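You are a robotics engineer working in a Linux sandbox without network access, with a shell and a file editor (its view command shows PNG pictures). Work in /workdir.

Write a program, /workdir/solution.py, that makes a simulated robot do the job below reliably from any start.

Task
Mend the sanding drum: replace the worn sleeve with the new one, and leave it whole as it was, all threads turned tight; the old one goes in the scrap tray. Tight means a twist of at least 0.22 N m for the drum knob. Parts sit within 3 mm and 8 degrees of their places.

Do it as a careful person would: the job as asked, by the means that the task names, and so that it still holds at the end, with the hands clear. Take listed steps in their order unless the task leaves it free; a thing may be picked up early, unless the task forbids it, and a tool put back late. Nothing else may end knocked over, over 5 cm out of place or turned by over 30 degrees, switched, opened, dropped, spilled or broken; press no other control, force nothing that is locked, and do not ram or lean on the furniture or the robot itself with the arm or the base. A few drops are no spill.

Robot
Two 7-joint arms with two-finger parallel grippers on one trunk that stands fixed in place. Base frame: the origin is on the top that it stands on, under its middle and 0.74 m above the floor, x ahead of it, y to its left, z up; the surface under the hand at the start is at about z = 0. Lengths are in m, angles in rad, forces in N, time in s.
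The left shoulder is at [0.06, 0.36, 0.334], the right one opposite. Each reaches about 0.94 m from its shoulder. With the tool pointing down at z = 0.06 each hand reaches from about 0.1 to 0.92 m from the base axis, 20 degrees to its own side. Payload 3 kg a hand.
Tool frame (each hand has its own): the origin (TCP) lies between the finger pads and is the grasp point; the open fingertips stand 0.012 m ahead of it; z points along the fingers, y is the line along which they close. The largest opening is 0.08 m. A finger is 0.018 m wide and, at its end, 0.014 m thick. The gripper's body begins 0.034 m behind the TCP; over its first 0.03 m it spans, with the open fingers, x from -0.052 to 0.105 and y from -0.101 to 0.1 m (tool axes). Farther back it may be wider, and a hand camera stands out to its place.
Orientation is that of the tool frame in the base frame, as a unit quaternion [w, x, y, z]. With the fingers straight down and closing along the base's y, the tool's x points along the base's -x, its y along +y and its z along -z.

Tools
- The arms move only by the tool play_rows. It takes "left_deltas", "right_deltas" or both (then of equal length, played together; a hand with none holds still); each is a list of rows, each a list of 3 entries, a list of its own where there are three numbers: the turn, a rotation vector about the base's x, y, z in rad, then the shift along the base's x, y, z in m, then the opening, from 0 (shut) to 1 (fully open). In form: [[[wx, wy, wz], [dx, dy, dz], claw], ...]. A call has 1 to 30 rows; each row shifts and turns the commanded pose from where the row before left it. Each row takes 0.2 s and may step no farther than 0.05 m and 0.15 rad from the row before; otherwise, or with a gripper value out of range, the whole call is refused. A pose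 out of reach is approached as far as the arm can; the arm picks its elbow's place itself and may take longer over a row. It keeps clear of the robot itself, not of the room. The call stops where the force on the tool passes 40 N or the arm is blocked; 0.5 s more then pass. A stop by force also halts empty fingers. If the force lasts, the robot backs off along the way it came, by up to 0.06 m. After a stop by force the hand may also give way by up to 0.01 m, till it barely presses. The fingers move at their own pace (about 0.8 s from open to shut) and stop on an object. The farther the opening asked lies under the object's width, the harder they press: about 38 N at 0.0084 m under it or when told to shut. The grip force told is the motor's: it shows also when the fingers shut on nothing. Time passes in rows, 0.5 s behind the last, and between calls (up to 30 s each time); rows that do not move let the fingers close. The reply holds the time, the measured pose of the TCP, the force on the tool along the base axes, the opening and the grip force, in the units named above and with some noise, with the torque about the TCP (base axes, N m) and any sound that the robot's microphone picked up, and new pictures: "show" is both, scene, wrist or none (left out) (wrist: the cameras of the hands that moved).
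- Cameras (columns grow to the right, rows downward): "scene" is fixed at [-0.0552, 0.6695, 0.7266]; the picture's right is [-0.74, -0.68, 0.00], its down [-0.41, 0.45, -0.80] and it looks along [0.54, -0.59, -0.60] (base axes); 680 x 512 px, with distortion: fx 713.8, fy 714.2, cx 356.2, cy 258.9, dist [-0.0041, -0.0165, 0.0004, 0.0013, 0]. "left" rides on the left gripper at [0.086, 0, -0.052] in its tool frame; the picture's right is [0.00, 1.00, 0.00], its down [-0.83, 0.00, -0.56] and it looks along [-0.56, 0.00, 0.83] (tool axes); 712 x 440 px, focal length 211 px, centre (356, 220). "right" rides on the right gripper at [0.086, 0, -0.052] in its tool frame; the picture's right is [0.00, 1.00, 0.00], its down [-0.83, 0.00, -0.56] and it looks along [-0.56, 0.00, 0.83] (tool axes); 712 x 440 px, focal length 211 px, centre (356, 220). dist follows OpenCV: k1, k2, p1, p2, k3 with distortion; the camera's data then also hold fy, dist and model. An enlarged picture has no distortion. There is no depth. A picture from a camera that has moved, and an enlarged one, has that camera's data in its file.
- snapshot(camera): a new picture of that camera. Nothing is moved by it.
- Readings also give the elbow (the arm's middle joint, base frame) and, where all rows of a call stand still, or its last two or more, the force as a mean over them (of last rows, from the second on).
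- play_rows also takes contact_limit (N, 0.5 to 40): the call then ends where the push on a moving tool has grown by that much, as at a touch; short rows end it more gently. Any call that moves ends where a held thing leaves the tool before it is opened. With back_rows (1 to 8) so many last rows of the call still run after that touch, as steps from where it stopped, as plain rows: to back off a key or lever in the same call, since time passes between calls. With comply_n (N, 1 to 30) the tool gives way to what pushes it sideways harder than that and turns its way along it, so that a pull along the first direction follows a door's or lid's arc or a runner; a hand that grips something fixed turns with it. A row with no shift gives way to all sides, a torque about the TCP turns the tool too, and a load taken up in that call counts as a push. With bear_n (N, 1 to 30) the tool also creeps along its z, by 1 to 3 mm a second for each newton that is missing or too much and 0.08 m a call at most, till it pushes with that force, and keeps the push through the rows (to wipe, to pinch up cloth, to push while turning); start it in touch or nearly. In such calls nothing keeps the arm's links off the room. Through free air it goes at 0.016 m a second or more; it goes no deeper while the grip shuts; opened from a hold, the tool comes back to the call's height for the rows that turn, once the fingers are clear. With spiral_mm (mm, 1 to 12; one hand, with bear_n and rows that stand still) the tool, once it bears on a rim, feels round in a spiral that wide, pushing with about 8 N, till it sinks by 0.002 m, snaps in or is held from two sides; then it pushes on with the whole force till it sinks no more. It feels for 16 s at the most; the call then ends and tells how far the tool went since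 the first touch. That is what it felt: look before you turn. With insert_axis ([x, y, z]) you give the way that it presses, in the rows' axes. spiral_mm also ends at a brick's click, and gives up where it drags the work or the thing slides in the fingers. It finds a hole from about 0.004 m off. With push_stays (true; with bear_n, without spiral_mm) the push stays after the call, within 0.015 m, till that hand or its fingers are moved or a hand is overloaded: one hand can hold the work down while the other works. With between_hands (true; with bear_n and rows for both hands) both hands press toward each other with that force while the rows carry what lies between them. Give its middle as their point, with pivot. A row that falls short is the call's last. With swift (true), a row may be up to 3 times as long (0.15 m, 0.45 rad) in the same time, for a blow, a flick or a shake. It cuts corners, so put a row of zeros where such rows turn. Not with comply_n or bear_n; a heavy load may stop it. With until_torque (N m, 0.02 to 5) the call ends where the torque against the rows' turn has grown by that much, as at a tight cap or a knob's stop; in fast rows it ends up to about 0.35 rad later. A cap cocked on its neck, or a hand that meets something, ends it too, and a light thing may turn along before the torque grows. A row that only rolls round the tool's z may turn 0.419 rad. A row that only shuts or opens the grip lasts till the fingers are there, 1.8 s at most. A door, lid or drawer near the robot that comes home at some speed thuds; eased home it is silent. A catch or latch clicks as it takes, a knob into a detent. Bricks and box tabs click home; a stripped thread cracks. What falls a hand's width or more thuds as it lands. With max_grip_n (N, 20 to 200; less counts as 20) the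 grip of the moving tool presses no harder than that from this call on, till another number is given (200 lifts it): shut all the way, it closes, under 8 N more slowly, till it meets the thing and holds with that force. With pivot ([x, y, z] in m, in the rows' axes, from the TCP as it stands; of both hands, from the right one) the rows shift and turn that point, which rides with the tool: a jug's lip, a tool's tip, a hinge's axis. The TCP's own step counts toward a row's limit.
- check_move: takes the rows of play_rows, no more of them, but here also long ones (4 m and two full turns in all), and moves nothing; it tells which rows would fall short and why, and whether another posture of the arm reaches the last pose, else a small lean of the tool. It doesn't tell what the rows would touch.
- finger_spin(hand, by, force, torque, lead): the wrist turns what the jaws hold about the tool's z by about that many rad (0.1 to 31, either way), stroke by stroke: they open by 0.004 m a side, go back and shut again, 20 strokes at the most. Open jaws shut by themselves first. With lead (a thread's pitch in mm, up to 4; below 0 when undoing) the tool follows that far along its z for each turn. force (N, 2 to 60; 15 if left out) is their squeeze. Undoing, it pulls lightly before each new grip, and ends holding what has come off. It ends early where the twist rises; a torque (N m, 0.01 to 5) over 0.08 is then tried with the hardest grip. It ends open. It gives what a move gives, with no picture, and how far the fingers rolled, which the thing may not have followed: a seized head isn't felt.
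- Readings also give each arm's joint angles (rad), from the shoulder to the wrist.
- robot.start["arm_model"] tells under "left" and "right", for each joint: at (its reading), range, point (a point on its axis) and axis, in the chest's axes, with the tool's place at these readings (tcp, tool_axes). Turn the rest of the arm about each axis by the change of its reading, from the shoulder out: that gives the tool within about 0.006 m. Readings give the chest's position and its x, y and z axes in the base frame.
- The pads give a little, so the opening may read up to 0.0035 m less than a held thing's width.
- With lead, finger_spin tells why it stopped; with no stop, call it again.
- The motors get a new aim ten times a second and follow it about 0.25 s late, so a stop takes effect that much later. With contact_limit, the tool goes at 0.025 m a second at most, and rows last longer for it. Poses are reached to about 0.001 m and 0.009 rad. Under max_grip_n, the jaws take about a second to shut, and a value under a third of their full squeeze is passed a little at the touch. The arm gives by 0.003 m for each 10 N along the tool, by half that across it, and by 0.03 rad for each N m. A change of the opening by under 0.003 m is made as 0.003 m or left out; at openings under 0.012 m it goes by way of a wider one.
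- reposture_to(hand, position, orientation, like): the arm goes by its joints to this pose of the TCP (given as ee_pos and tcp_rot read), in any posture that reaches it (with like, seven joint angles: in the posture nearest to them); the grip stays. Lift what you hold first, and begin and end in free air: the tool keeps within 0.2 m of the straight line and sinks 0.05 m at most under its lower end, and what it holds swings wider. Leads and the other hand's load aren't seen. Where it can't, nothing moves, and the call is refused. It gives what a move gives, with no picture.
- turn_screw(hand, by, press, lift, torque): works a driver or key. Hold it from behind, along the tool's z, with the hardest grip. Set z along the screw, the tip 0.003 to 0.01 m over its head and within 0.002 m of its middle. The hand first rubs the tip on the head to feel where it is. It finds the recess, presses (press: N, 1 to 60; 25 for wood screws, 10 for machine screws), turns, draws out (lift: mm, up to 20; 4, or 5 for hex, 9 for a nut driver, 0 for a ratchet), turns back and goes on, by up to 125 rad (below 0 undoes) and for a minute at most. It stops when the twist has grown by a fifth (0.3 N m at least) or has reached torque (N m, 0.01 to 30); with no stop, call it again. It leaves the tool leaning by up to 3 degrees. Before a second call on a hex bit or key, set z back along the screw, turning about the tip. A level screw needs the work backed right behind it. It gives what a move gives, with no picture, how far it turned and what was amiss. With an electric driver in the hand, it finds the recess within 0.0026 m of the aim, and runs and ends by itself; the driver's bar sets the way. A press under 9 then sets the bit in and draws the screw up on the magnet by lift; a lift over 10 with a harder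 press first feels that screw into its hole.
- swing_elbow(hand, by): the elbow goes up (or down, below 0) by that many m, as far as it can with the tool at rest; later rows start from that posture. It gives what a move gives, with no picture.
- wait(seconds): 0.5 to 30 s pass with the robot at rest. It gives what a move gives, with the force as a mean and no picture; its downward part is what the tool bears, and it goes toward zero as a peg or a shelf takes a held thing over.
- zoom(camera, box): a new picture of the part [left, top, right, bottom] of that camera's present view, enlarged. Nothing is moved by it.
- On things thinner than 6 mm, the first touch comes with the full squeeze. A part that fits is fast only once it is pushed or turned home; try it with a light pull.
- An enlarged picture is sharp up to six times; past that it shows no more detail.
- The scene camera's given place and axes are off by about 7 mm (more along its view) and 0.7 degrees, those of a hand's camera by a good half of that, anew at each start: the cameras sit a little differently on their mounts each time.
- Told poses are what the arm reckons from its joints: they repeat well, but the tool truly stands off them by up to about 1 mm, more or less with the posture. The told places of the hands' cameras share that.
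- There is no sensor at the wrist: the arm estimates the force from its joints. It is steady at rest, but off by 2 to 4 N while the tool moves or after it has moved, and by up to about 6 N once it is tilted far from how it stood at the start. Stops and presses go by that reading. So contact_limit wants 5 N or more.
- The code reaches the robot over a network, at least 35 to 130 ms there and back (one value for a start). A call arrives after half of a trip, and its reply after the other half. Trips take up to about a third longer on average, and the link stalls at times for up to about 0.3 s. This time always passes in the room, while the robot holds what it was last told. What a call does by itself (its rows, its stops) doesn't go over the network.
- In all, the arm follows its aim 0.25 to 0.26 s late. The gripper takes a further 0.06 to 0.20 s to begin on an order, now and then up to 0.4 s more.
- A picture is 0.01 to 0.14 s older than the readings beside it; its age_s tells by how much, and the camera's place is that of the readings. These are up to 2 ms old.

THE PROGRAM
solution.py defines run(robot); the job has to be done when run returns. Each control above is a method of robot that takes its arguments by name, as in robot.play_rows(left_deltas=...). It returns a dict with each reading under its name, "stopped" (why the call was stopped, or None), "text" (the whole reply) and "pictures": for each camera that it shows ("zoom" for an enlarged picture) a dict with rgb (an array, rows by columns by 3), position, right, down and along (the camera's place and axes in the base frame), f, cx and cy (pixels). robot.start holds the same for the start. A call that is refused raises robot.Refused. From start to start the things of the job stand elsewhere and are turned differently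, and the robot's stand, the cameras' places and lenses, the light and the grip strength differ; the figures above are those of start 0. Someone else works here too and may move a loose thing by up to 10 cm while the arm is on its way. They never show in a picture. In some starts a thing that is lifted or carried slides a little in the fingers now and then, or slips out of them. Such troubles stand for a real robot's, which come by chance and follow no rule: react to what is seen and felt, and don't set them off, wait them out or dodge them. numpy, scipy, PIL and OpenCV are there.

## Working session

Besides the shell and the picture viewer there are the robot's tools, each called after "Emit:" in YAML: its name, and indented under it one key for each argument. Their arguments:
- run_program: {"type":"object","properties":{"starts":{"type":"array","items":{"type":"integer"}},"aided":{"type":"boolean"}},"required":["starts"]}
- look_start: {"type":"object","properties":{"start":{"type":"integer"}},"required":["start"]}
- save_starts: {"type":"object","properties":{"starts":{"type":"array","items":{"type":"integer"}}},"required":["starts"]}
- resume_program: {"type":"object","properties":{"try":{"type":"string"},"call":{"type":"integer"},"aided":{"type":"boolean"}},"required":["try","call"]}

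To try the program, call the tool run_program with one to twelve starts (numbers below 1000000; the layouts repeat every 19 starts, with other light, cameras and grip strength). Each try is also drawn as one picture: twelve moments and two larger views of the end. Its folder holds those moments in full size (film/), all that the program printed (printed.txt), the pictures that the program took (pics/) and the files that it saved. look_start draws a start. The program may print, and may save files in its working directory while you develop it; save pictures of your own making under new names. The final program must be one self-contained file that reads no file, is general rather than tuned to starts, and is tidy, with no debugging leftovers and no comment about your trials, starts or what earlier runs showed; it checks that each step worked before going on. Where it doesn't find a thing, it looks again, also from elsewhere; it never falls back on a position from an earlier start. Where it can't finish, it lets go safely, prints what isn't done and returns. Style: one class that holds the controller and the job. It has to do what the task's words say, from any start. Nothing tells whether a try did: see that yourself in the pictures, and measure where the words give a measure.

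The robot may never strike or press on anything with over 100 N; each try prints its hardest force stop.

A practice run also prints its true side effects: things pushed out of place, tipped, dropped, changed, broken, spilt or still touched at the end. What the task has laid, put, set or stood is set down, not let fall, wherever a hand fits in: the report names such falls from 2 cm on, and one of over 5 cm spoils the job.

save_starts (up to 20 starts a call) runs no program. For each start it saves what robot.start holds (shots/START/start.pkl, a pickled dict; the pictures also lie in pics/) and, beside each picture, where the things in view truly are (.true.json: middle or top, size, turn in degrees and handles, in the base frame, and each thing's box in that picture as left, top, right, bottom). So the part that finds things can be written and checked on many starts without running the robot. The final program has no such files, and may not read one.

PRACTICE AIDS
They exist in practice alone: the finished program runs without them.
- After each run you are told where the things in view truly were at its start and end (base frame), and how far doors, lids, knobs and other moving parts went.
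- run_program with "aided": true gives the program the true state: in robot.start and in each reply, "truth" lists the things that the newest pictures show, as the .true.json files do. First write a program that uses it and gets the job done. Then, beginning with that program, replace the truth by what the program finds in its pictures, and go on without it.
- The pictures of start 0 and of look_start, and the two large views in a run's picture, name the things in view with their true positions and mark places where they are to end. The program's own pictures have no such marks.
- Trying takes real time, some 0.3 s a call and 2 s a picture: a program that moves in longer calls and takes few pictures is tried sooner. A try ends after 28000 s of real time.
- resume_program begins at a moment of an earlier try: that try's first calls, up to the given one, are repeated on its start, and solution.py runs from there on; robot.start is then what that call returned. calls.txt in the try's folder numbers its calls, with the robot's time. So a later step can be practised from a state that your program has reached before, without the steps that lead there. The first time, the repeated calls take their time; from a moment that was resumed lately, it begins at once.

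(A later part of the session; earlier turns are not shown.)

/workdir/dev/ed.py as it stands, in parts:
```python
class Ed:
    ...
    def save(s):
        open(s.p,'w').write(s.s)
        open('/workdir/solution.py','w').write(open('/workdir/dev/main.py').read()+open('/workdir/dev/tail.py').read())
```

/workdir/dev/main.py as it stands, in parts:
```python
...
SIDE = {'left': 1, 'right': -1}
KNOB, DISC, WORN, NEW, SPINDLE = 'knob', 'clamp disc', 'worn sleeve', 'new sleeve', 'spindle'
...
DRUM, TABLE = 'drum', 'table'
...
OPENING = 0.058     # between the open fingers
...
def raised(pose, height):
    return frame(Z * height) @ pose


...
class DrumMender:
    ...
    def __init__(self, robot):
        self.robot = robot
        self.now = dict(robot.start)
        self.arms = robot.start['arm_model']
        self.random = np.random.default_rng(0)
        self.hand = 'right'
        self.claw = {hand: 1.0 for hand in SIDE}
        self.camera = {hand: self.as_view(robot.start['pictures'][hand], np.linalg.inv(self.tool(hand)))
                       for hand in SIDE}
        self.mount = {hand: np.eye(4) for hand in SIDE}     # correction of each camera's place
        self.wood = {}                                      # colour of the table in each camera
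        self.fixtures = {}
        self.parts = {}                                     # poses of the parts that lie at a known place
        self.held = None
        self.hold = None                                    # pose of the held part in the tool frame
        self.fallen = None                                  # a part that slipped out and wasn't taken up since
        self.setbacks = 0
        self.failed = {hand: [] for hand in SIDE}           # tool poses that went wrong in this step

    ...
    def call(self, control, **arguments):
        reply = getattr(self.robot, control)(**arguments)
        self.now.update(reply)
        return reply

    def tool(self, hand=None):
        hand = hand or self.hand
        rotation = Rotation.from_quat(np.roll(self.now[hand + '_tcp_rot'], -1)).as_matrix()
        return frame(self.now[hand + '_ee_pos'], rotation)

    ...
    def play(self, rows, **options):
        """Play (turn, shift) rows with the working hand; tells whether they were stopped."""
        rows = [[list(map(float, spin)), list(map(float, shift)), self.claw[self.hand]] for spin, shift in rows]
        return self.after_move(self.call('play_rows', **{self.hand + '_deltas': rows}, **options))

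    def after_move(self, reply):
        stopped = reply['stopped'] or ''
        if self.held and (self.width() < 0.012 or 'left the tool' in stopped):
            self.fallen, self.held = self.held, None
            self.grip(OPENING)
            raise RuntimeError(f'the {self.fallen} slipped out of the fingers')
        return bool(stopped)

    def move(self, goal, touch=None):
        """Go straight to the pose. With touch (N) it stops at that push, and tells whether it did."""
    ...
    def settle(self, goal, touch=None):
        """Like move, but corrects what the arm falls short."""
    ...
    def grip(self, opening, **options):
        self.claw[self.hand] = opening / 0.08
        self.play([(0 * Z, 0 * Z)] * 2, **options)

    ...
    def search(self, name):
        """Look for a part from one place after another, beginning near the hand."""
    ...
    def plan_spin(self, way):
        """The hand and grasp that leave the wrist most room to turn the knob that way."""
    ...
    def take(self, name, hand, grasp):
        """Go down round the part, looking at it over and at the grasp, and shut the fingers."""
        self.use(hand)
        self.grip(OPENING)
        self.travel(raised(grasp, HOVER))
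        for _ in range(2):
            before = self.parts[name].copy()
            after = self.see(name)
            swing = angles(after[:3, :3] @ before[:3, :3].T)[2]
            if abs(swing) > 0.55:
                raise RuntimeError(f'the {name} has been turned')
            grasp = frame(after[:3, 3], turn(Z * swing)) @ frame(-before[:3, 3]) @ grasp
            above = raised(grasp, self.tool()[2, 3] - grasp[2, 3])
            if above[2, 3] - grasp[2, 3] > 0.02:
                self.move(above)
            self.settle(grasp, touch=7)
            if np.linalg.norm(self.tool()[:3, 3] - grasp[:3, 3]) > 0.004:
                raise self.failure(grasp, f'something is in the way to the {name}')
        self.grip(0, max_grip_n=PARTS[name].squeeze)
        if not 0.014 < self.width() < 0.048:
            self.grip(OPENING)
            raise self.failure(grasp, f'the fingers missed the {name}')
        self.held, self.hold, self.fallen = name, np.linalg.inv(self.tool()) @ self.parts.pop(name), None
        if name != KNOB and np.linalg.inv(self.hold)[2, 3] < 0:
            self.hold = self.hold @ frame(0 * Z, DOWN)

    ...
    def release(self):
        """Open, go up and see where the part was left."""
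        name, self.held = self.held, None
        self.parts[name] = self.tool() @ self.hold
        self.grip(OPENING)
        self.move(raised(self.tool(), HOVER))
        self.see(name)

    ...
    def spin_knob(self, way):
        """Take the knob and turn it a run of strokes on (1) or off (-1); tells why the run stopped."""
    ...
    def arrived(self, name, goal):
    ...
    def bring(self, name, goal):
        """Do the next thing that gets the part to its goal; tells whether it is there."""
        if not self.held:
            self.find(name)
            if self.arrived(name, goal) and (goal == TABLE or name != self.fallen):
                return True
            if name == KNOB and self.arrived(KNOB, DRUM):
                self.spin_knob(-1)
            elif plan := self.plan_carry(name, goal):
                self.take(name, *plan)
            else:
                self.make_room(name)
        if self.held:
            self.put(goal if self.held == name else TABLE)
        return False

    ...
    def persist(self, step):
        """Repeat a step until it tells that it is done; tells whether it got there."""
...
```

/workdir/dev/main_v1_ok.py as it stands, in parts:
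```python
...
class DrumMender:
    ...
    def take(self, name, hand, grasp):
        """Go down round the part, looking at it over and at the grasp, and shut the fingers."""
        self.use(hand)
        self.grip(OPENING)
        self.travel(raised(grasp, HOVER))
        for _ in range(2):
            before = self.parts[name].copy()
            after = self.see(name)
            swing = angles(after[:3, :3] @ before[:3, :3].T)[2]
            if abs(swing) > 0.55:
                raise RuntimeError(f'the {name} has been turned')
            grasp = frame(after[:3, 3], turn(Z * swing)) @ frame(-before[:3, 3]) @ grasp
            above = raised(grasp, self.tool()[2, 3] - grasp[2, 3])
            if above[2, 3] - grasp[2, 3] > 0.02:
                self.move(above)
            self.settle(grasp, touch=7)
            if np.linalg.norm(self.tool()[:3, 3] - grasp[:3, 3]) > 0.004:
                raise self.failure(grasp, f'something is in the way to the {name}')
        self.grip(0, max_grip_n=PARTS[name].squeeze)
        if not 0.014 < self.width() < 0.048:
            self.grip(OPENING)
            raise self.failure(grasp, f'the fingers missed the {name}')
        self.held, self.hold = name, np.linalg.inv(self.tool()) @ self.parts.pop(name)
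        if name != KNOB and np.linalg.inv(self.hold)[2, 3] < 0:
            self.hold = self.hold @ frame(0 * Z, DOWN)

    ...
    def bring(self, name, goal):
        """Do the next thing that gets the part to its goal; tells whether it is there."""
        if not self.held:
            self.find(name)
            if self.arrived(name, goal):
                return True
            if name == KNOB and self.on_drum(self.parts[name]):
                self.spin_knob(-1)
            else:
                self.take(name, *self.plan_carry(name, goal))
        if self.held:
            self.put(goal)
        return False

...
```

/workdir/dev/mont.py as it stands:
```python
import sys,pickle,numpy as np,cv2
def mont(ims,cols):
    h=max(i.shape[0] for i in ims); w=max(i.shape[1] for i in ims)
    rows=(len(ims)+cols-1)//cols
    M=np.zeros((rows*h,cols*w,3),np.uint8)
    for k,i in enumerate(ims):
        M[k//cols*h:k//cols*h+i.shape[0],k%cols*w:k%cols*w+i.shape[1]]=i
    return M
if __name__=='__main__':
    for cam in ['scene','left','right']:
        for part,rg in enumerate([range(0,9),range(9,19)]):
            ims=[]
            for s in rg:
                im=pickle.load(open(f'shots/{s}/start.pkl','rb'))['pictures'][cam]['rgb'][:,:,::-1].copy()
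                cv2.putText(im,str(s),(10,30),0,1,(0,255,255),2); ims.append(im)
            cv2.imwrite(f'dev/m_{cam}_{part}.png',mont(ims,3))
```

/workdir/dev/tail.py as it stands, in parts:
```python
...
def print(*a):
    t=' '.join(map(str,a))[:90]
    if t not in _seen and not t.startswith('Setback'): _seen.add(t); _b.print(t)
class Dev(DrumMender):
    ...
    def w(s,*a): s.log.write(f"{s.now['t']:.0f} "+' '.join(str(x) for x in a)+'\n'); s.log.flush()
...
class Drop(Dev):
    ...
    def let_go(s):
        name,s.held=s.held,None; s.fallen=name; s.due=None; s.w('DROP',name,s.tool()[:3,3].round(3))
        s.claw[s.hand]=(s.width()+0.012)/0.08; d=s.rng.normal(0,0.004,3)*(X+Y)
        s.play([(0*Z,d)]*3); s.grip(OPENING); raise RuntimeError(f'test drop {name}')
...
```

```bash
cd /workdir; python3 - <<'E'
import sys; sys.path.insert(0,'dev'); from ed import Ed
e=Ed('dev/main.py')
e.rep("""        self.fallen = None                                  # a part that slipped out and wasn't taken up since
""","")
e.rep("""            self.fallen, self.held = self.held, None
            self.grip(OPENING)
            raise RuntimeError(f'the {self.fallen} slipped out of the fingers')""","""            name, self.held = self.held, None
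            self.grip(OPENING)
            raise RuntimeError(f'the {name} slipped out of the fingers')""")
e.rep("self.held, self.hold, self.fallen = name, np.linalg.inv(self.tool()) @ self.parts.pop(name), None","self.held, self.hold = name, np.linalg.inv(self.tool()) @ self.parts.pop(name)")
e.rep("""        self.fallen = None
        middle""","""        middle""")
e.rep("if self.arrived(name, goal) and (goal == TABLE or name != self.fallen):","if self.arrived(name, goal):")
e.save()
E
cat > dev/exp_mouth.py <<'E'

class Exp(Drop):
    def tr(s,tag):
        s.call('snapshot',camera=s.hand); r=s.call('wait',seconds=0.5)
        k=s.truth.get('drum knob',{}); d=s.truth.get('sanding drum',{})
        _b.print(tag,'knob',np.round(k.get('centre'),4).tolist(),k.get('turn',k.get('yaw')),'tilt',k.get('tilt'),'drum',d.get('turn',d.get('yaw')),'z',round(s.tool()[2,3],4),'F',s.now[s.hand+'_force'][2],'T',s.now[s.hand+'_wrist_torque'][2])
    def mend(s):
        s.rng=np.random.default_rng(1)
        for h in SIDE: s.persist(partial(s.survey,h))
        _b.print(s.truth['drum knob'])
        while not s.held: s.spin_knob(-1)
        for trial in range(4):
            p=s.tool(); p[2,3]=0.235; p[:2,3]+=s.parts[SPINDLE][:2,3]-(p@s.hold)[:2,3]; s.move(raised(s.tool(),0.235-s.tool()[2,3])); s.settle(p)
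            try: s.let_go()
            except RuntimeError: pass
            s.search(KNOB)
            if not s.arrived(KNOB,DRUM):
                _b.print('not on stud'); s.persist(partial(s.bring,KNOB,DRUM))
            s.tr('rest')
            s.take(KNOB,*s.plan_spin(-1)); s.tr('taken')
            for i in range(14):
                if not s.move(raised(s.tool(),0.008),touch=6): s.tr('free'); break
                s.tr('pulled')
                st=s.play([(Z*0.1,0*Z)]*3,until_torque=0.1); s.tr(f'turned {st}')
            else:
                _b.print('stuck'); return
def run(robot): Exp(robot).mend()
E
cat dev/main.py dev/tail.py dev/exp_mouth.py > solution.py
```

```text
(no output)
```

Emit:
run_program:
  starts: [3031,3034]
  aided: true

```text
start 3031: the program crashed; ended at 426 s after 172 calls; force stops 0; side effects: drum knob is still touched; picture: runs/035_start3031/film.png
truly, at the start (base frame, m): sanding drum middle [0.319, 0.012, 0.075], turned -85.0 degrees; new sleeve middle [0.345, 0.247, 0.047], turned 28.0 degrees; clamp disc middle [0.319, 0.012, 0.132], turned -85.0 degrees; drum knob middle [0.319, 0.012, 0.154], turned -85.0 degrees; worn sleeve middle [0.319, 0.012, 0.09], turned -85.0 degrees; scrap tray top [0.305, -0.278, 0.004], turned 76.0 degrees; scrap tray middle [0.305, -0.278, 0.018], turned -104.0 degrees; spares board middle [0.312, 0.232, 0.012], turned -103.0 degrees; leaflet middle [0.574, 0.097, 0.133], turned -84.0 degrees
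truly, at the end (base frame, m): sanding drum middle [0.319, 0.013, 0.075], turned -85.0 degrees; new sleeve middle [0.345, 0.247, 0.047], turned 28.0 degrees; clamp disc middle [0.319, 0.013, 0.132], turned -85.0 degrees; drum knob middle [0.389, -0.323, 0.018], turned -121.0 degrees; worn sleeve middle [0.319, 0.013, 0.09], turned -85.0 degrees; scrap tray top [0.305, -0.278, 0.004], turned 76.0 degrees; scrap tray middle [0.305, -0.278, 0.018], turned -104.0 degrees
{'name': 'drum knob', 'centre': [0.319, 0.012, 0.154], 'size': [0.039, 0.037, 0.037], 'yaw': -85.0, 'tilt': 0, 'foot_top_z': [0.136, 0.173]}
not on stud
Traceback (most recent call last):
  File "solution.py", line 1242, in run
    def run(robot): Exp(robot).mend()
                    ~~~~~~~~~~~~~~~^^
  File "solution.py", line 1233, in mend
    _b.print('not on stud'); s.persist(partial(s.bring,KNOB,DRUM))
                             ~~~~~~~~~^^^^^^^^^^^^^^^^^^^^^^^^^^^^
  File "solution.py", line 1188, in persist
    s.w('STEP',getattr(step,'func',step).__name__,getattr(step,'args',''),f'real {_time.time()-s.t0:.0f}'); return super().persist(wrapped)
                                                                                                                   ~~~~~~~~~~~~~~~^^^^^^^^^
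  File "solution.py", line 1098, in persist
    if step():
       ~~~~^^
  File "solution.py", line 1183, in wrapped
    try: return step()
                ~~~~^^
  File "solution.py", line 1063, in bring
    self.put(goal if self.held == name else TABLE)
    ~~~~~~~~^^^^^^^^^^^^^^^^^^^^^^^^^^^^^^^^^^^^^^
  File "solution.py", line 1196, in put
    key=(s.held,goal); n=s.count.get(key,0); s.count[key]=n+1
                         ^^^^^^^
AttributeError: 'Exp' object has no attribute 'count'. Did you mean: 'mount'?

start 3034: the program crashed; ended at 349 s after 164 calls; force stops 0; side effects: none; picture: runs/035_start3034/film.png
truly, at the start (base frame, m): sanding drum middle [0.301, 0.018, 0.075], turned -25.0 degrees; new sleeve middle [0.349, 0.24, 0.047], turned -120.0 degrees; clamp disc middle [0.301, 0.018, 0.132], turned -25.0 degrees; drum knob middle [0.301, 0.018, 0.154], turned -25.0 degrees; worn sleeve middle [0.301, 0.018, 0.09], turned -25.0 degrees; scrap tray top [0.309, -0.229, 0.004], turned 54.0 degrees; scrap tray middle [0.309, -0.229, 0.018], turned -126.0 degrees; leaflet middle [0.568, 0.064, 0.133], turned -84.0 degrees; spares board middle [0.339, 0.286, 0.012], turned -98.0 degrees
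truly, at the end (base frame, m): sanding drum middle [0.301, 0.017, 0.075], turned -25.0 degrees; new sleeve middle [0.349, 0.24, 0.047], turned -120.0 degrees; clamp disc middle [0.301, 0.017, 0.132], turned -25.0 degrees; drum knob middle [0.201, -0.143, 0.018], turned 50.0 degrees; worn sleeve middle [0.301, 0.017, 0.09], turned -25.0 degrees; scrap tray top [0.309, -0.229, 0.004], turned 54.0 degrees; leaflet middle [0.568, 0.064, 0.133], turned -84.0 degrees; scrap tray middle [0.309, -0.229, 0.018], turned -126.0 degrees; spares board middle [0.339, 0.286, 0.012], turned -98.0 degrees
{'name': 'drum knob', 'centre': [0.301, 0.018, 0.154], 'size': [0.039, 0.037, 0.037], 'yaw': -25.0, 'tilt': 0, 'foot_top_z': [0.136, 0.173]}
rest knob [0.301, 0.017, 0.162] 124.0 tilt 0 drum -25.0 z 0.2505 F 1.5 T 0.01
taken knob [0.301, 0.017, 0.162] 124.0 tilt 0 drum -25.0 z 0.1729 F 0.8 T -0.13
pulled knob [0.301, 0.017, 0.162] 124.0 tilt 0 drum -25.0 z 0.1729 F -0.4 T -0.01
turned False knob [0.301, 0.017, 0.162] 141.0 tilt 0 drum -25.0 z 0.1729 F 0.3 T -0.07
free knob [0.301, 0.017, 0.17] 141.0 tilt 0 drum -25.0 z 0.1807 F -0.9 T -0.05
Traceback (most recent call last):
  File "solution.py", line 1242, in run
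    def run(robot): Exp(robot).mend()
                    ~~~~~~~~~~~~~~~^^
  File "solution.py", line 1228, in mend
    p=s.tool(); p[2,3]=0.235; p[:2,3]+=s.parts[SPINDLE][:2,3]-(p@s.hold)[:2,3]; s.move(raised(s.tool(),0.235-s.tool()[2,3])); s.settle(p)
                                                                                                                              ~~~~~~~~^^^
  File "solution.py", line 1172, in settle
    r=super().settle(goal,touch); m=np.linalg.inv(goal)@s.tool(); s.w('  settled',(m[:3,3]*1000).round(1),(angles(m[:3,:3])*1000).round(0),r); return r
  File "solution.py", line 333, in settle
    if self.move(goal, touch):
       ~~~~~~~~~^^^^^^^^^^^^^
  File "solution.py", line 318, in move
    stopped = self.play([(spin / count, shift / count)] * count, **({'contact_limit': touch} if touch else {}))
  File "solution.py", line 302, in play
    return self.after_move(self.call('play_rows', **{self.hand + '_deltas': rows}, **options))
           ~~~~~~~~~~~~~~~^^^^^^^^^^^^^^^^^^^^^^^^^^^^^^^^^^^^^^^^^^^^^^^^^^^^^^^^^^^^^^^^^^^^
  File "solution.py", line 309, in after_move
    raise RuntimeError(f'the {name} slipped out of the fingers')
RuntimeError: the knob slipped out of the fingers
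```

```bash
cd /workdir; cat > dev/exp_mouth.py <<'E'

class Exp(Dev):
    let_go=Drop.let_go
    def tr(s,tag):
        s.call('snapshot',camera=s.hand); r=s.call('wait',seconds=0.5)
        k=s.truth.get('drum knob',{}); d=s.truth.get('sanding drum',{})
        s.w('TR',tag,'knob',k.get('centre'),k.get('yaw'),'tilt',k.get('tilt'),'drum',d.get('yaw'),'z',round(s.tool()[2,3],4),'F',s.now[s.hand+'_force'][2],'T',s.now[s.hand+'_wrist_torque'][2])
    def trial(s,n):
        if s.held and n%2==0:
            p=s.tool(); p[2,3]=0.215; p[:2,3]+=s.parts[SPINDLE][:2,3]-(p@s.hold)[:2,3]; s.move(raised(s.tool(),0.215-s.tool()[2,3])); s.settle(p)
            try: s.let_go()
            except RuntimeError: pass
            s.w('TR dropped')
            s.search(KNOB)
        else: s.w('TR set')
        s.persist(partial(s.bring,KNOB,DRUM))
        s.tr('rest')
        s.take(KNOB,*s.plan_spin(-1)); s.tr('taken')
        if n in(3,4):
            for i in range(3): s.play([(Z*0.1,0*Z)]*3,until_torque=0.1); s.tr('back without pull')
        for i in range(10):
            if not s.move(raised(s.tool(),0.008),touch=6): s.tr('free'); break
            s.tr('pulled')
            st=s.play([(Z*0.1,0*Z)]*3,until_torque=0.1); s.tr(f'turned {st}')
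    def mend(s):
        s.rng=np.random.default_rng(1)
        for h in SIDE: s.persist(partial(s.survey,h))
        while not s.held: s.spin_knob(-1)
        for n in range(7):
            try: s.trial(n)
            except RuntimeError as e: s.w('TR',e)
def run(robot): Exp(robot).mend()
E
cat dev/main.py dev/tail.py dev/exp_mouth.py > solution.py
```

```text
(no output)
```

Emit:
run_program:
  starts: [3033,3034]
  aided: true

```text
start 3033: the program ran to its end; ended at 946 s after 538 calls; force stops 0; side effects: none; picture: runs/036_start3033/film.png
truly, at the start (base frame, m): sanding drum middle [0.235, 0.035, 0.075], turned -73.0 degrees; new sleeve middle [0.341, 0.091, 0.021], turned -127.0 degrees; clamp disc middle [0.235, 0.035, 0.132], turned -73.0 degrees; drum knob middle [0.235, 0.035, 0.154], turned -73.0 degrees; worn sleeve middle [0.235, 0.035, 0.09], turned -73.0 degrees; scrap tray top [0.333, -0.227, 0.004], turned 103.0 degrees; leaflet middle [0.535, 0.069, 0.133], turned -92.0 degrees; scrap tray middle [0.333, -0.227, 0.018], turned -77.0 degrees; spares board middle [0.299, 0.284, 0.012], turned -96.0 degrees
truly, at the end (base frame, m): sanding drum middle [0.236, 0.034, 0.075], turned -70.0 degrees; new sleeve middle [0.341, 0.091, 0.021], turned -127.0 degrees; clamp disc middle [0.236, 0.034, 0.132], turned -69.0 degrees; drum knob middle [0.174, 0.195, 0.018], turned 42.0 degrees; worn sleeve middle [0.236, 0.034, 0.09], turned -70.0 degrees; scrap tray top [0.333, -0.227, 0.004], turned 103.0 degrees; spares board middle [0.299, 0.284, 0.012], turned -96.0 degrees; leaflet middle [0.535, 0.069, 0.133], turned -92.0 degrees; scrap tray middle [0.333, -0.227, 0.018], turned -77.0 degrees

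start 3034: the program ran to its end; ended at 594 s after 419 calls; force stops 0; side effects: drum knob is still touched; picture: runs/036_start3034/film.png
truly, at the start (base frame, m): sanding drum middle [0.301, 0.018, 0.075], turned -25.0 degrees; new sleeve middle [0.349, 0.24, 0.047], turned -120.0 degrees; clamp disc middle [0.301, 0.018, 0.132], turned -25.0 degrees; drum knob middle [0.301, 0.018, 0.154], turned -25.0 degrees; worn sleeve middle [0.301, 0.018, 0.09], turned -25.0 degrees; scrap tray top [0.309, -0.229, 0.004], turned 54.0 degrees; scrap tray middle [0.309, -0.229, 0.018], turned -126.0 degrees; leaflet middle [0.568, 0.064, 0.133], turned -84.0 degrees; spares board middle [0.339, 0.286, 0.012], turned -98.0 degrees
truly, at the end (base frame, m): sanding drum middle [0.3, 0.005, 0.075], turned 16.0 degrees; new sleeve middle [0.349, 0.24, 0.047], turned -120.0 degrees; clamp disc middle [0.3, 0.005, 0.132], turned 16.0 degrees; drum knob middle [0.299, 0.005, 0.17], turned -150.0 degrees; worn sleeve middle [0.3, 0.005, 0.09], turned 16.0 degrees; scrap tray top [0.309, -0.229, 0.004], turned 54.0 degrees; leaflet middle [0.568, 0.064, 0.133], turned -84.0 degrees; scrap tray middle [0.309, -0.229, 0.018], turned -126.0 degrees; spares board middle [0.339, 0.286, 0.012], turned -98.0 degrees
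```

```bash
cd /workdir; for r in runs/036*; do echo $r; grep " TR " $r/log.txt | cut -d' ' -f3- ; done
```

```text
runs/036_start3033
dropped
rest knob [0.234, 0.034, 0.162] 69.0 tilt 0 drum -73.0 z 0.2507 F 0.2 T 0.16
taken knob [0.234, 0.034, 0.162] 69.0 tilt 0 drum -73.0 z 0.1738 F 0.3 T 0.14
pulled knob [0.234, 0.034, 0.162] 69.0 tilt 0 drum -73.0 z 0.1738 F 1.0 T 0.12
turned True knob [0.235, 0.034, 0.162] 70.0 tilt 0 drum -70.0 z 0.1738 F -0.5 T 0.1
pulled knob [0.235, 0.034, 0.162] 70.0 tilt 0 drum -70.0 z 0.1739 F 0.0 T 0.24
turned True knob [0.235, 0.034, 0.162] 84.0 tilt 0 drum -70.0 z 0.1737 F -0.6 T 0.13
free knob [0.235, 0.034, 0.17] 84.0 tilt 0 drum -70.0 z 0.1819 F -1.4 T 0.02
set
rest knob [0.236, 0.034, 0.162] 37.0 tilt 0 drum -70.0 z 0.2338 F -0.5 T 0.13
taken knob [0.236, 0.034, 0.162] 37.0 tilt 0 drum -70.0 z 0.1736 F 0.6 T 0.08
pulled knob [0.236, 0.034, 0.162] 37.0 tilt 0 drum -70.0 z 0.1737 F 1.0 T 0.06
turned False knob [0.236, 0.034, 0.162] 54.0 tilt 0 drum -70.0 z 0.1737 F -1.1 T 0.12
free knob [0.236, 0.034, 0.17] 54.0 tilt 0 drum -70.0 z 0.1814 F -0.9 T 0.03
dropped
rest knob [0.174, 0.195, 0.018] 42.0 tilt 90 drum -70.0 z 0.1914 F -0.8 T 0.17
there is no way to reach the knob
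set
rest knob [0.174, 0.195, 0.018] 42.0 tilt 90 drum -70.0 z 0.191 F 0.2 T 0.0
there is no way to reach the knob
set
rest knob [0.174, 0.195, 0.018] 42.0 tilt 90 drum -70.0 z 0.1908 F -1.2 T 0.07
there is no way to reach the knob
set
rest knob [0.174, 0.195, 0.018] 42.0 tilt 90 drum -70.0 z 0.1914 F 0.3 T 0.11
there is no way to reach the knob
set
rest knob [0.174, 0.195, 0.018] 42.0 tilt 90 drum -70.0 z 0.1911 F -1.0 T 0.02
there is no way to reach the knob
runs/036_start3034
dropped
rest knob [0.301, 0.017, 0.162] 126.0 tilt 0 drum -25.0 z 0.2503 F -0.3 T -0.02
taken knob [0.301, 0.017, 0.162] 126.0 tilt 0 drum -25.0 z 0.1735 F 0.6 T -0.05
pulled knob [0.301, 0.017, 0.162] 126.0 tilt 0 drum -25.0 z 0.1735 F 1.1 T -0.15
turned False knob [0.301, 0.017, 0.162] 143.0 tilt 0 drum -25.0 z 0.1735 F 0.1 T -0.08
free knob [0.301, 0.017, 0.17] 143.0 tilt 0 drum -25.0 z 0.1816 F -0.5 T 0.03
set
rest knob [0.301, 0.017, 0.162] 120.0 tilt 0 drum -25.0 z 0.2337 F 0.4 T -0.13
taken knob [0.301, 0.017, 0.162] 120.0 tilt 0 drum -25.0 z 0.1728 F 0.8 T -0.08
pulled knob [0.301, 0.017, 0.162] 120.0 tilt 0 drum -25.0 z 0.1728 F 1.2 T -0.2
turned False knob [0.301, 0.017, 0.162] 137.0 tilt 0 drum -25.0 z 0.1728 F 0.3 T 0.03
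free knob [0.302, 0.017, 0.17] 137.0 tilt 0 drum -25.0 z 0.1809 F -0.2 T -0.14
dropped
rest knob [0.301, 0.016, 0.162] 137.0 tilt 0 drum -25.0 z 0.2493 F 0.8 T -0.03
taken knob [0.301, 0.016, 0.162] 137.0 tilt 0 drum -25.0 z 0.1733 F 1.5 T -0.04
pulled knob [0.301, 0.016, 0.162] 137.0 tilt 0 drum -25.0 z 0.1733 F 1.4 T -0.02
turned True knob [0.301, 0.016, 0.162] 139.0 tilt 0 drum -22.0 z 0.1732 F 1.7 T -0.06
pulled knob [0.301, 0.016, 0.162] 139.0 tilt 0 drum -22.0 z 0.1732 F 1.7 T -0.05
turned True knob [0.302, 0.016, 0.162] 143.0 tilt 0 drum -17.0 z 0.1732 F -0.8 T 0.05
pulled knob [0.302, 0.016, 0.162] 143.0 tilt 0 drum -17.0 z 0.1732 F -0.7 T 0.06
turned True knob [0.302, 0.016, 0.162] 146.0 tilt 0 drum -14.0 z 0.1733 F 0.9 T 0.05
pulled knob [0.302, 0.016, 0.162] 146.0 tilt 0 drum -14.0 z 0.1733 F 1.0 T -0.02
turned True knob [0.302, 0.017, 0.162] 155.0 tilt 0 drum -14.0 z 0.1733 F 0.2 T 0.01
free knob [0.301, 0.016, 0.17] 155.0 tilt 0 drum -14.0 z 0.1812 F -0.7 T -0.14
set
rest knob [0.301, 0.016, 0.162] 96.0 tilt 0 drum -15.0 z 0.2333 F -1.0 T -0.02
taken knob [0.301, 0.016, 0.162] 96.0 tilt 0 drum -15.0 z 0.1738 F -0.1 T -0.04
back without pull knob [0.301, 0.017, 0.162] 113.0 tilt 0 drum -15.0 z 0.1738 F 1.0 T -0.19
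back without pull knob [0.301, 0.017, 0.162] 130.0 tilt 0 drum -15.0 z 0.1738 F 0.3 T -0.07
back without pull knob [0.301, 0.017, 0.162] 147.0 tilt 0 drum -15.0 z 0.1738 F -0.8 T -0.06
free knob [0.301, 0.016, 0.169] 147.0 tilt 0 drum -15.0 z 0.1814 F -0.6 T -0.08
dropped
rest knob [0.301, 0.016, 0.162] 150.0 tilt 0 drum -15.0 z 0.2501 F 1.2 T -0.08
taken knob [0.301, 0.016, 0.162] 150.0 tilt 0 drum -15.0 z 0.1739 F 0.7 T -0.01
back without pull knob [0.302, 0.016, 0.162] 153.0 tilt 0 drum -12.0 z 0.1739 F 1.4 T -0.04
back without pull knob [0.302, 0.016, 0.162] 156.0 tilt 0 drum -7.0 z 0.1739 F 0.8 T -0.18
back without pull knob [0.302, 0.016, 0.162] 162.0 tilt 0 drum -2.0 z 0.1738 F 1.0 T 0.01
pulled knob [0.302, 0.016, 0.162] 162.0 tilt 0 drum -2.0 z 0.1738 F 1.0 T 0.01
turned True knob [0.302, 0.016, 0.162] 165.0 tilt 0 drum 3.0 z 0.1738 F 0.1 T -0.01
pulled knob [0.302, 0.015, 0.162] 165.0 tilt 0 drum 3.0 z 0.1738 F 0.9 T 0.01
turned True knob [0.302, 0.015, 0.162] 168.0 tilt 0 drum 4.0 z 0.1738 F 1.0 T -0.06
pulled knob [0.302, 0.015, 0.162] 168.0 tilt 0 drum 4.0 z 0.1738 F 1.0 T -0.03
turned False knob [0.301, 0.015, 0.162] -175.0 tilt 0 drum 4.0 z 0.1738 F 1.1 T -0.12
free knob [0.301, 0.015, 0.17] -175.0 tilt 0 drum 4.0 z 0.1818 F -0.4 T -0.07
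set
rest knob [0.299, 0.006, 0.162] 165.0 tilt 0 drum 1.0 z 0.2289 F 0.4 T -0.02
taken knob [0.299, 0.005, 0.162] 165.0 tilt 0 drum 1.0 z 0.1741 F 0.5 T -0.19
pulled knob [0.299, 0.005, 0.162] 165.0 tilt 0 drum 2.0 z 0.1741 F 0.9 T -0.1
turned True knob [0.299, 0.005, 0.162] 167.0 tilt 0 drum 5.0 z 0.1741 F 0.1 T -0.1
pulled knob [0.299, 0.005, 0.162] 167.0 tilt 0 drum 5.0 z 0.1741 F 0.1 T -0.08
turned True knob [0.299, 0.005, 0.162] 170.0 tilt 0 drum 10.0 z 0.1741 F 0.7 T 0.1
pulled knob [0.299, 0.005, 0.162] 170.0 tilt 0 drum 10.0 z 0.1741 F 1.0 T 0.08
turned True knob [0.3, 0.005, 0.162] 176.0 tilt 0 drum 16.0 z 0.1741 F 0.5 T -0.21
pulled knob [0.3, 0.005, 0.162] 176.0 tilt 0 drum 16.0 z 0.1741 F 0.6 T -0.02
turned False knob [0.3, 0.005, 0.162] -167.0 tilt 0 drum 16.0 z 0.1741 F 0.1 T -0.09
free knob [0.299, 0.005, 0.17] -167.0 tilt 0 drum 16.0 z 0.1821 F -0.1 T -0.15
dropped
rest knob [0.3, 0.005, 0.162] -167.0 tilt 0 drum 16.0 z 0.2504 F 0.9 T 0.04
taken knob [0.3, 0.005, 0.162] -167.0 tilt 0 drum 16.0 z 0.1739 F 0.2 T -0.17
pulled knob [0.3, 0.005, 0.162] -167.0 tilt 0 drum 16.0 z 0.1739 F 0.4 T -0.06
turned False knob [0.299, 0.005, 0.162] -150.0 tilt 0 drum 16.0 z 0.1739 F 0.6 T 0.11
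free knob [0.299, 0.005, 0.17] -150.0 tilt 0 drum 16.0 z 0.1819 F -0.2 T -0.02
```

```bash
cd /workdir; grep -l "went tight before" runs/*/log.txt; cat dev/t2.py; grep SETBACK runs/036_start3033/log.txt | head -5; ls runs/036_start3033/*.pkl | grep state; python3 dev/t2.py runs/036_start3033/state0.pkl knob; cat dev/tg.py
```

```text
import sys; sys.path.insert(0,'dev'); from why import *; import collections
def explain(m,name):
    print({k:(v[:3,3].round(3).tolist(),round(float(tilt(v)),2),v[:2,2].round(2).tolist()) for k,v in m.parts.items()})
    tools,holds=m.grasps(name,np.arange(-1,1.01,0.1))
    for hand in SIDE:
        c,j=m.rate_descent(hand,tools,HOVER); ok=c<BARRED; print(hand,len(tools),'feasible',ok.sum(),'unreached',(c>=1000).sum(),'min',c.min().round(1))
        g=(m.gaps(hand,apply(tools,HAND[:,:3]))-HAND[:,3]).min(2); obs=m.obstacles(hand)
        reach=c<1000; best=np.argsort(-np.where(reach,g.min(0),-9))[:3]
        for i in best: k=g[:,i].argmin(); print('  gap',g[k,i].round(3),obs[k][0][:3,3].round(2),np.round(obs[k][1],3),'lean',(np.pi-tilt(tools[i])).round(2),'yaw',yaw(tools[i]).round(2),c[i].round(1))
if __name__=='__main__':
    m=state(sys.argv[1]); explain(m,sys.argv[2])
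417 SETBACK RuntimeError('there is no clear way') 0
419 SETBACK RuntimeError('there is no clear way') 1
421 SETBACK RuntimeError('there is no clear way') 2
422 SETBACK RuntimeError('there is no clear way') 3
424 SETBACK RuntimeError('there is no clear way') 4
runs/036_start3033/state0.pkl
runs/036_start3033/state1.pkl
runs/036_start3033/state16.pkl
runs/036_start3033/state17.pkl
runs/036_start3033/state18.pkl
runs/036_start3033/state2.pkl
runs/036_start3033/state32.pkl
runs/036_start3033/state33.pkl
runs/036_start3033/state34.pkl
runs/036_start3033/state48.pkl
runs/036_start3033/state49.pkl
runs/036_start3033/state50.pkl
runs/036_start3033/state64.pkl
runs/036_start3033/state65.pkl
runs/036_start3033/state66.pkl
{'clamp disc': ([0.235, 0.033, 0.132], 0.0, [-0.0, -0.0]), 'worn sleeve': ([0.235, 0.033, 0.09], 0.0, [0.0, 0.0]), 'spindle': ([0.235, 0.033, 0.1], 0.0, [0.0, 0.0]), 'knob': ([0.173, 0.195, 0.019], 1.58, [-0.67, 0.74])}
left 606 feasible 0 unreached 554 min 108.1
  gap -0.013 [0.06 0.36 0.  ] [0.135 0.135 0.42 ] lean 0.92 yaw -1.89 115.5
  gap -0.015 [0.06 0.36 0.  ] [0.135 0.135 0.42 ] lean 0.7 yaw -1.88 109.9
  gap -0.019 [0.06 0.36 0.  ] [0.135 0.135 0.42 ] lean 0.92 yaw 1.25 115.1
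right 606 feasible 2 unreached 134 min 9.8
  gap 0.009 [0.16 0.2  0.02] [0.02  0.02  0.007] lean 0.3 yaw 2.31 9.8
  gap 0.008 [0.16 0.2  0.02] [0.02  0.02  0.007] lean 0.39 yaw 2.31 11.4
  gap 0.003 [0.06 0.36 0.5 ] [0.18 0.18 0.24] lean 0.32 yaw 2.31 110.5
import sys; sys.path.insert(0,'dev'); from tp import *
from mont import mont
rng=np.random.default_rng(1)
kinds=[(KNOB,0),(KNOB,1.25),(KNOB,np.pi),(DISC,0),(NEW,0),(NEW,np.pi/2)]
stat={k:[0,0] for k in kinds}; ims=[]
for s in (0,4,7,12):
    m=setup(s)
    if TRAY not in m.fixtures: continue
    for n in (KNOB,DISC,WORN,NEW): del m.parts[n]
    im=np.full((420,640,3),255,np.uint8); px=lambda p:(int(320-p[1]*600),int(420-p[0]*600))
    for n,P in m.fixtures.items():
        l,w,h=FIXTURES[n]; cv2.polylines(im,[np.array([px(p) for p in apply(P,np.array([[l,w,0],[l,-w,0],[-l,-w,0],[-l,w,0]])/2)])],True,(0,0,0),1)
    for h in SIDE: cv2.circle(im,px(m.shoulder(h)),60,(0,0,0))
    for i in range(300):
        name,lie=kinds[i%6]; R=turn(Z*rng.uniform(0,6.3))@turn(Y*lie); p=np.r_[rng.uniform(0.14,0.56),rng.uniform(-0.38,0.38),0]
        for n,h in ((BASE,0.012),(BOARD,0.009),(TRAY,0.004)):
            if n in m.fixtures and np.all(np.abs(apply(np.linalg.inv(m.fixtures[n]),p)[:2])<np.array(FIXTURES[n][:2])/2): p[2]=h
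        P=frame(p+Z*(m.foot(name,R)+0.0005),R)
        if m.gaps('left',np.vstack([apply(P,m.rims(name)),P[None,:3,3]])).min()<0: continue
        m.parts[name]=P; tools,holds=m.grasps(name,np.arange(-1,1.01,0.1))
        c=min(m.rate_descent(h,tools,HOVER)[0].min() for h in SIDE); del m.parts[name]
        stat[(name,lie)][0]+=1; stat[(name,lie)][1]+=c>=BARRED
        cv2.putText(im,'KkUDSL'[i%6],(px(p)[0]-4,px(p)[1]+4),0,0.4,(0,0,255) if c>=BARRED else (0,170,0),1+int(c>=BARRED))
    ims.append(im)
print(stat); cv2.imwrite('/tmp/m.png',mont(ims,2))
```

```bash
cd /workdir; cat > dev/slips.py <<'E'
import glob,re,sys
for f in sorted(glob.glob('runs/0[2-9]*/log.txt')):
    L=open(f).read().split('\n')
    for i,l in enumerate(L):
        if 'SETBACK' in l and 'slipped' in l:
            name=re.search(r'the (.*) slipped',l).group(1)
            prev=[x for x in L[max(0,i-6):i] if '  c ' in x]
            pos=[re.search(r'(\[[-0-9., ]+\]) w (\S+)',x).groups() for x in prev[-3:]]
            nxt=[x for x in L[i:i+60] if ' sight ' in x and name in x and 'FAIL' not in x]
            got=None
            for x in nxt:
                m=re.search(r' (0\.\d\d|1\.00)  \((\[.*?\]), ([\d.]+)\)',x)
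                if m and float(m.group(1))>0.7: got=m.group(2),m.group(3); break
            print(f.split('/')[1],name,pos[-2:][0],'->',got)
E
python3 dev/slips.py; ls -d runs/0[2-9]*/log.txt | wc -l
```

```text
020_start9 new sleeve ('[0.3678, 0.1221, 0.1763]', '0.0216') -> ('[0.3436, 0.083, 0.0213]', '90.8')
020_start9 new sleeve ('[0.3833, -0.4442, 0.1176]', '0.0253') -> ('[0.3512, -0.4578, 0.0207]', '89.5')
021_start6 new sleeve ('[0.2322, -0.0849, 0.2408]', '0.0234') -> ('[0.2312, -0.0856, 0.053]', '0.1')
021_start6 clamp disc ('[0.4193, 0.0204, 0.0996]', '0.0') -> ('[0.4199, 0.0206, 0.0041]', '2.2')
021_start7 knob ('[0.2743, 0.0029, 0.2268]', '0.0') -> ('[0.1643, 0.0456, 0.0153]', '67.7')
022_start4 knob ('[0.2722, 0.1407, 0.2272]', '0.0') -> ('[0.1151, 0.0731, 0.0158]', '68.6')
022_start4 clamp disc ('[0.3903, 0.0755, 0.1182]', '0.0132') -> ('[0.389, 0.0795, 0.0032]', '2.1')
022_start7 knob ('[0.2733, 0.0015, 0.2272]', '0.0') -> ('[0.2743, 0.0028, 0.1617]', '0.8')
022_start7 worn sleeve ('[0.2755, 0.001, 0.232]', '0.0211') -> ('[0.2749, 0.0008, 0.0908]', '0.5')
022_start7 clamp disc ('[0.3593, -0.1167, 0.097]', '0.0048') -> ('[0.3609, -0.1153, 0.0035]', '3.1')
031_start3006 worn sleeve ('[0.2718, 0.1395, 0.2541]', '0.0339') -> None
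031_start3007 new sleeve ('[0.3785, 0.2993, 0.1482]', '0.0267') -> ('[0.3857, 0.3141, 0.0461]', '0.2')
031_start3007 clamp disc ('[0.3035, -0.0491, 0.1199]', '0.012') -> ('[0.3021, -0.0508, 0.0039]', '1.6')
031_start3009 new sleeve ('[0.2259, 0.0312, 0.2395]', '0.0245') -> ('[0.1794, 0.0518, 0.0217]', '90.2')
031_start3009 new sleeve ('[0.1526, 0.0649, 0.1542]', '0.0177') -> ('[0.1657, 0.0515, 0.0217]', '90.3')
032_start3013 worn sleeve ('[0.3682, -0.077, 0.2135]', '0.0238') -> ('[0.3673, -0.0765, 0.091]', '1.0')
032_start3013 knob ('[0.3798, 0.0029, 0.2452]', '0.0') -> ('[0.4834, 0.0094, 0.0193]', '177.9')
032_start3013 knob ('[0.2707, 0.0735, 0.1201]', '0.0') -> ('[0.2709, 0.0723, 0.0197]', '179.0')
032_start3013 knob ('[0.2704, 0.0694, 0.1201]', '0.0') -> ('[0.2711, 0.0705, 0.0212]', '178.3')
032_start3016 knob ('[0.4204, 0.1303, 0.0554]', '0.0175') -> ('[0.4283, 0.1254, 0.0223]', '178.7')
032_start3018 knob ('[0.3878, 0.0349, 0.0553]', '0.0183') -> ('[0.3876, 0.034, 0.0211]', '179.2')
032_start3018 knob ('[0.3877, 0.0356, 0.054]', '0.0192') -> ('[0.3923, 0.0322, 0.0197]', '179.2')
032_start3021 knob ('[0.3358, 0.1062, 0.2274]', '0.0') -> ('[0.3357, -0.0373, 0.0215]', '177.7')
032_start3021 clamp disc ('[0.1808, 0.0791, 0.0787]', '0.0008') -> ('[0.1783, 0.0823, 0.0061]', '1.5')
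032_start3021 knob ('[0.1803, 0.0481, 0.119]', '0.0') -> ('[0.2165, 0.1162, 0.0186]', '89.9')
032_start3025 clamp disc ('[0.1772, -0.0368, 0.1102]', '0.0035') -> ('[0.1768, -0.0402, 0.0038]', '1.7')
034_start3013 knob ('[0.3679, -0.0782, 0.2273]', '0.0') -> ('[0.392, 0.0267, 0.0225]', '176.8')
034_start3013 worn sleeve ('[0.3751, -0.1702, 0.2543]', '0.0252') -> ('[0.3619, -0.2177, 0.041]', '56.1')
034_start3029 clamp disc ('[0.3593, 0.1311, 0.104]', '0.0') -> ('[0.36, 0.1364, 0.0057]', '2.3')
034_start3034 clamp disc ('[0.4196, -0.0693, 0.0439]', '0.0243') -> ('[0.4185, -0.0684, 0.003]', '2.5')
67
```

```bash
cd /workdir; cat dev/why.py; python3 dev/why.py runs/036_start3033/state0.pkl 2>&1 | tail -20; sed -n 1,30p dev/tp.py; grep -rhl "check_move" dev/*.py
```

```text
import sys; sys.path.insert(0,'dev'); from tf import *
def state(path):
    m=mender(); m.__dict__.update(pickle.load(open(path,'rb'))); m.arms=m.now['arm_model']; return m
if __name__=='__main__':
    m=state(sys.argv[1]); h=m.hand; goal=m.failed[h][-1]; m.failed[h]=[]
    print(h,'start',m.tool()[:3,3].round(3),round(float(yaw(m.tool())),2),round(float(np.pi-tilt(m.tool())),2),'goal',goal[:3,3].round(3),round(float(yaw(goal)),2),round(float(np.pi-tilt(goal)),2),m.solve(h,goal[None])[0].round(2), m.now[h+'_joint angles'])
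    orig=m.rate
    def rate(hand,tools,seeds=None,laden=False,margin=0.1):
        c,j=orig(hand,tools,seeds,laden,margin); print(tools[[0,-1],2,3].round(2),c[::2].round(0).astype(int).tolist())
        m.last=tools,j,c; return c,j
    m.rate=rate
    try: m.route(goal)
    except RuntimeError as e: print(e)
    tools,j,c=m.last; i=c.argmax(); print(i,tools[i,:3,3].round(3),yaw(tools[i]).round(2),j[i].round(2))
    g=m.gaps(h,apply(tools[i],HAND[:,:3]))-HAND[:,3]; k=g.min(1).argmin(); print('gap',g.min().round(3),'obst',k,m.obstacles(h)[k][0][:3,3].round(2),m.obstacles(h)[k][1],'ball',HAND[g[k].argmin()])
[0.23 0.23] [1, 1, 1, 1, 1, 1, 0, 0, 0, 0, 1, 1, 1, 1, 2, 102, 102, 102, 102, 102, 103]
[0.25 0.25] [1, 1, 1, 1, 1, 1, 0, 0, 0, 0, 1, 1, 1, 1, 2, 102, 102, 102, 102, 102, 103]
[0.28 0.28] [1, 1, 1, 1, 1, 1, 0, 0, 0, 0, 1, 1, 1, 1, 2, 102, 102, 102, 102, 102, 103]
[0.2  0.12] [1, 1, 2, 102, 102, 103, 103, 104, 105, 105, 106, 106, 106, 106, 106, 106, 105, 105, 104, 104, 103]
[0.2  0.15] [1, 1, 2, 102, 102, 103, 103, 104, 105, 105, 106, 106, 106, 106, 106, 106, 105, 105, 104, 103, 103]
[0.2  0.17] [1, 1, 1, 102, 102, 103, 103, 104, 104, 105, 106, 106, 106, 106, 106, 105, 105, 105, 104, 103, 103]
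[0.2 0.2] [1, 1, 1, 102, 102, 103, 103, 104, 104, 105, 106, 106, 106, 106, 106, 105, 105, 104, 104, 103, 103]
[0.23 0.23] [1, 2, 102, 102, 102, 103, 103, 103, 104, 105, 105, 106, 106, 106, 105, 105, 105, 104, 104, 103, 103]
[0.25 0.25] [1, 2, 102, 102, 102, 103, 103, 103, 104, 104, 105, 105, 105, 105, 105, 105, 105, 104, 104, 103, 103]
[0.28 0.28] [1, 2, 102, 102, 102, 103, 103, 103, 104, 104, 105, 105, 105, 105, 105, 105, 104, 104, 104, 103, 103]
[0.2  0.12] [1, 0, 0, 0, 0, 0, 0, 0, 0, 0, 0, 0, 0, 0, 0, 0, 0, 0, 1, 2, 103]
[0.2  0.15] [1, 0, 0, 0, 0, 0, 0, 0, 0, 0, 0, 0, 0, 0, 0, 0, 0, 0, 1, 102, 103]
[0.2  0.17] [1, 0, 0, 0, 0, 0, 0, 0, 0, 0, 0, 0, 0, 0, 0, 0, 0, 1, 102, 102, 103]
[0.2 0.2] [1, 0, 0, 0, 0, 0, 0, 0, 0, 0, 0, 0, 0, 0, 0, 0, 1, 1, 102, 102, 103]
[0.23 0.23] [1, 1, 0, 0, 0, 0, 0, 0, 0, 0, 0, 0, 0, 0, 0, 0, 1, 102, 102, 102, 103]
[0.25 0.25] [1, 1, 0, 0, 0, 0, 0, 0, 0, 0, 0, 0, 0, 0, 0, 0, 1, 102, 102, 102, 103]
[0.28 0.28] [1, 1, 0, 0, 0, 0, 0, 0, 0, 0, 0, 0, 0, 0, 0, 0, 1, 102, 102, 102, 103]
there is no clear way
40 [0.165 0.204 0.28 ] 2.31 [ 1.34  0.06  0.    2.18  0.36  0.76 -1.22]
gap -0.036 obst 4 [0.06 0.36 0.5 ] (0.18, 0.18, 0.24) ball [-0.052 -0.025 -0.034  0.002]
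import sys; sys.path.insert(0,'dev'); from tf import *; from lay import layout
def setup(s):
    m=mender(); T=layout(s); T2=layout(s+1007 if s<13 else s+988)
    for k in T2: T.setdefault(k,T2[k])
    for n,tn in {BASE:'sanding drum',TRAY:'scrap tray',BOARD:'spares board',LEAFLET:'leaflet'}.items():
        if tn not in T: continue
        t=T[tn]; y=np.radians(t['yaw']); c=np.array(t['centre'])*[1,1,0]
        if n==LEAFLET: c=c+turn(Z*y)@[0,-0.077,0]; y+=np.pi
        m.fixtures[n]=frame(c,turn(Z*y))
    for n in (KNOB,DISC,WORN,SPINDLE): m.parts[n]=raised(m.fixtures[BASE],PARTS[n].seat)
    m.now['left_ee_pos']=[0.25,0.64,0.26]; m.now['right_ee_pos']=[0.25,-0.64,0.26]
    t=T['new sleeve']; m.parts[NEW]=frame(t['centre'],turn(Z*np.radians(t['yaw']))@turn(X*np.radians(t['tilt'])))
    return m
def desc(m,name,goal):
    t0=time.time()
    try: h,g=m.plan_carry(name,goal)
    except RuntimeError as e: return 'NONE'
    P=m.parts[name]; hold=np.linalg.inv(g)@P
    if name!=KNOB and hold[2,3]<0: hold=hold@frame(0*Z,DOWN)
    del m.parts[name]; w=m.placement(h,name,hold,goal); m.parts[name]=P; T=w.pose@np.linalg.inv(hold)
    return f"{h[0]} {np.pi-tilt(g):.1f}>{np.pi-tilt(T):.1f} {w.place[:5]} lie{tilt(w.pose):.1f} c{w.cost:.0f} {time.time()-t0:.0f}s"+(f" {w.pose[:2,3].round(2)}" if w.place==TABLE else '')
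if __name__=='__main__':
  for s in range(19):
    m=setup(s); o=f'{s:2d} '+''.join(m.plan_spin(w)[0][0] for w in (-1,1))
    del m.parts[KNOB]; o+=' | '+desc(m,DISC,TABLE); del m.parts[DISC]
    o+=' | '+(desc(m,WORN,TRAY) if TRAY in m.fixtures else ''); del m.parts[WORN]; o+=' | '+desc(m,NEW,DRUM); print(o,flush=True)
```

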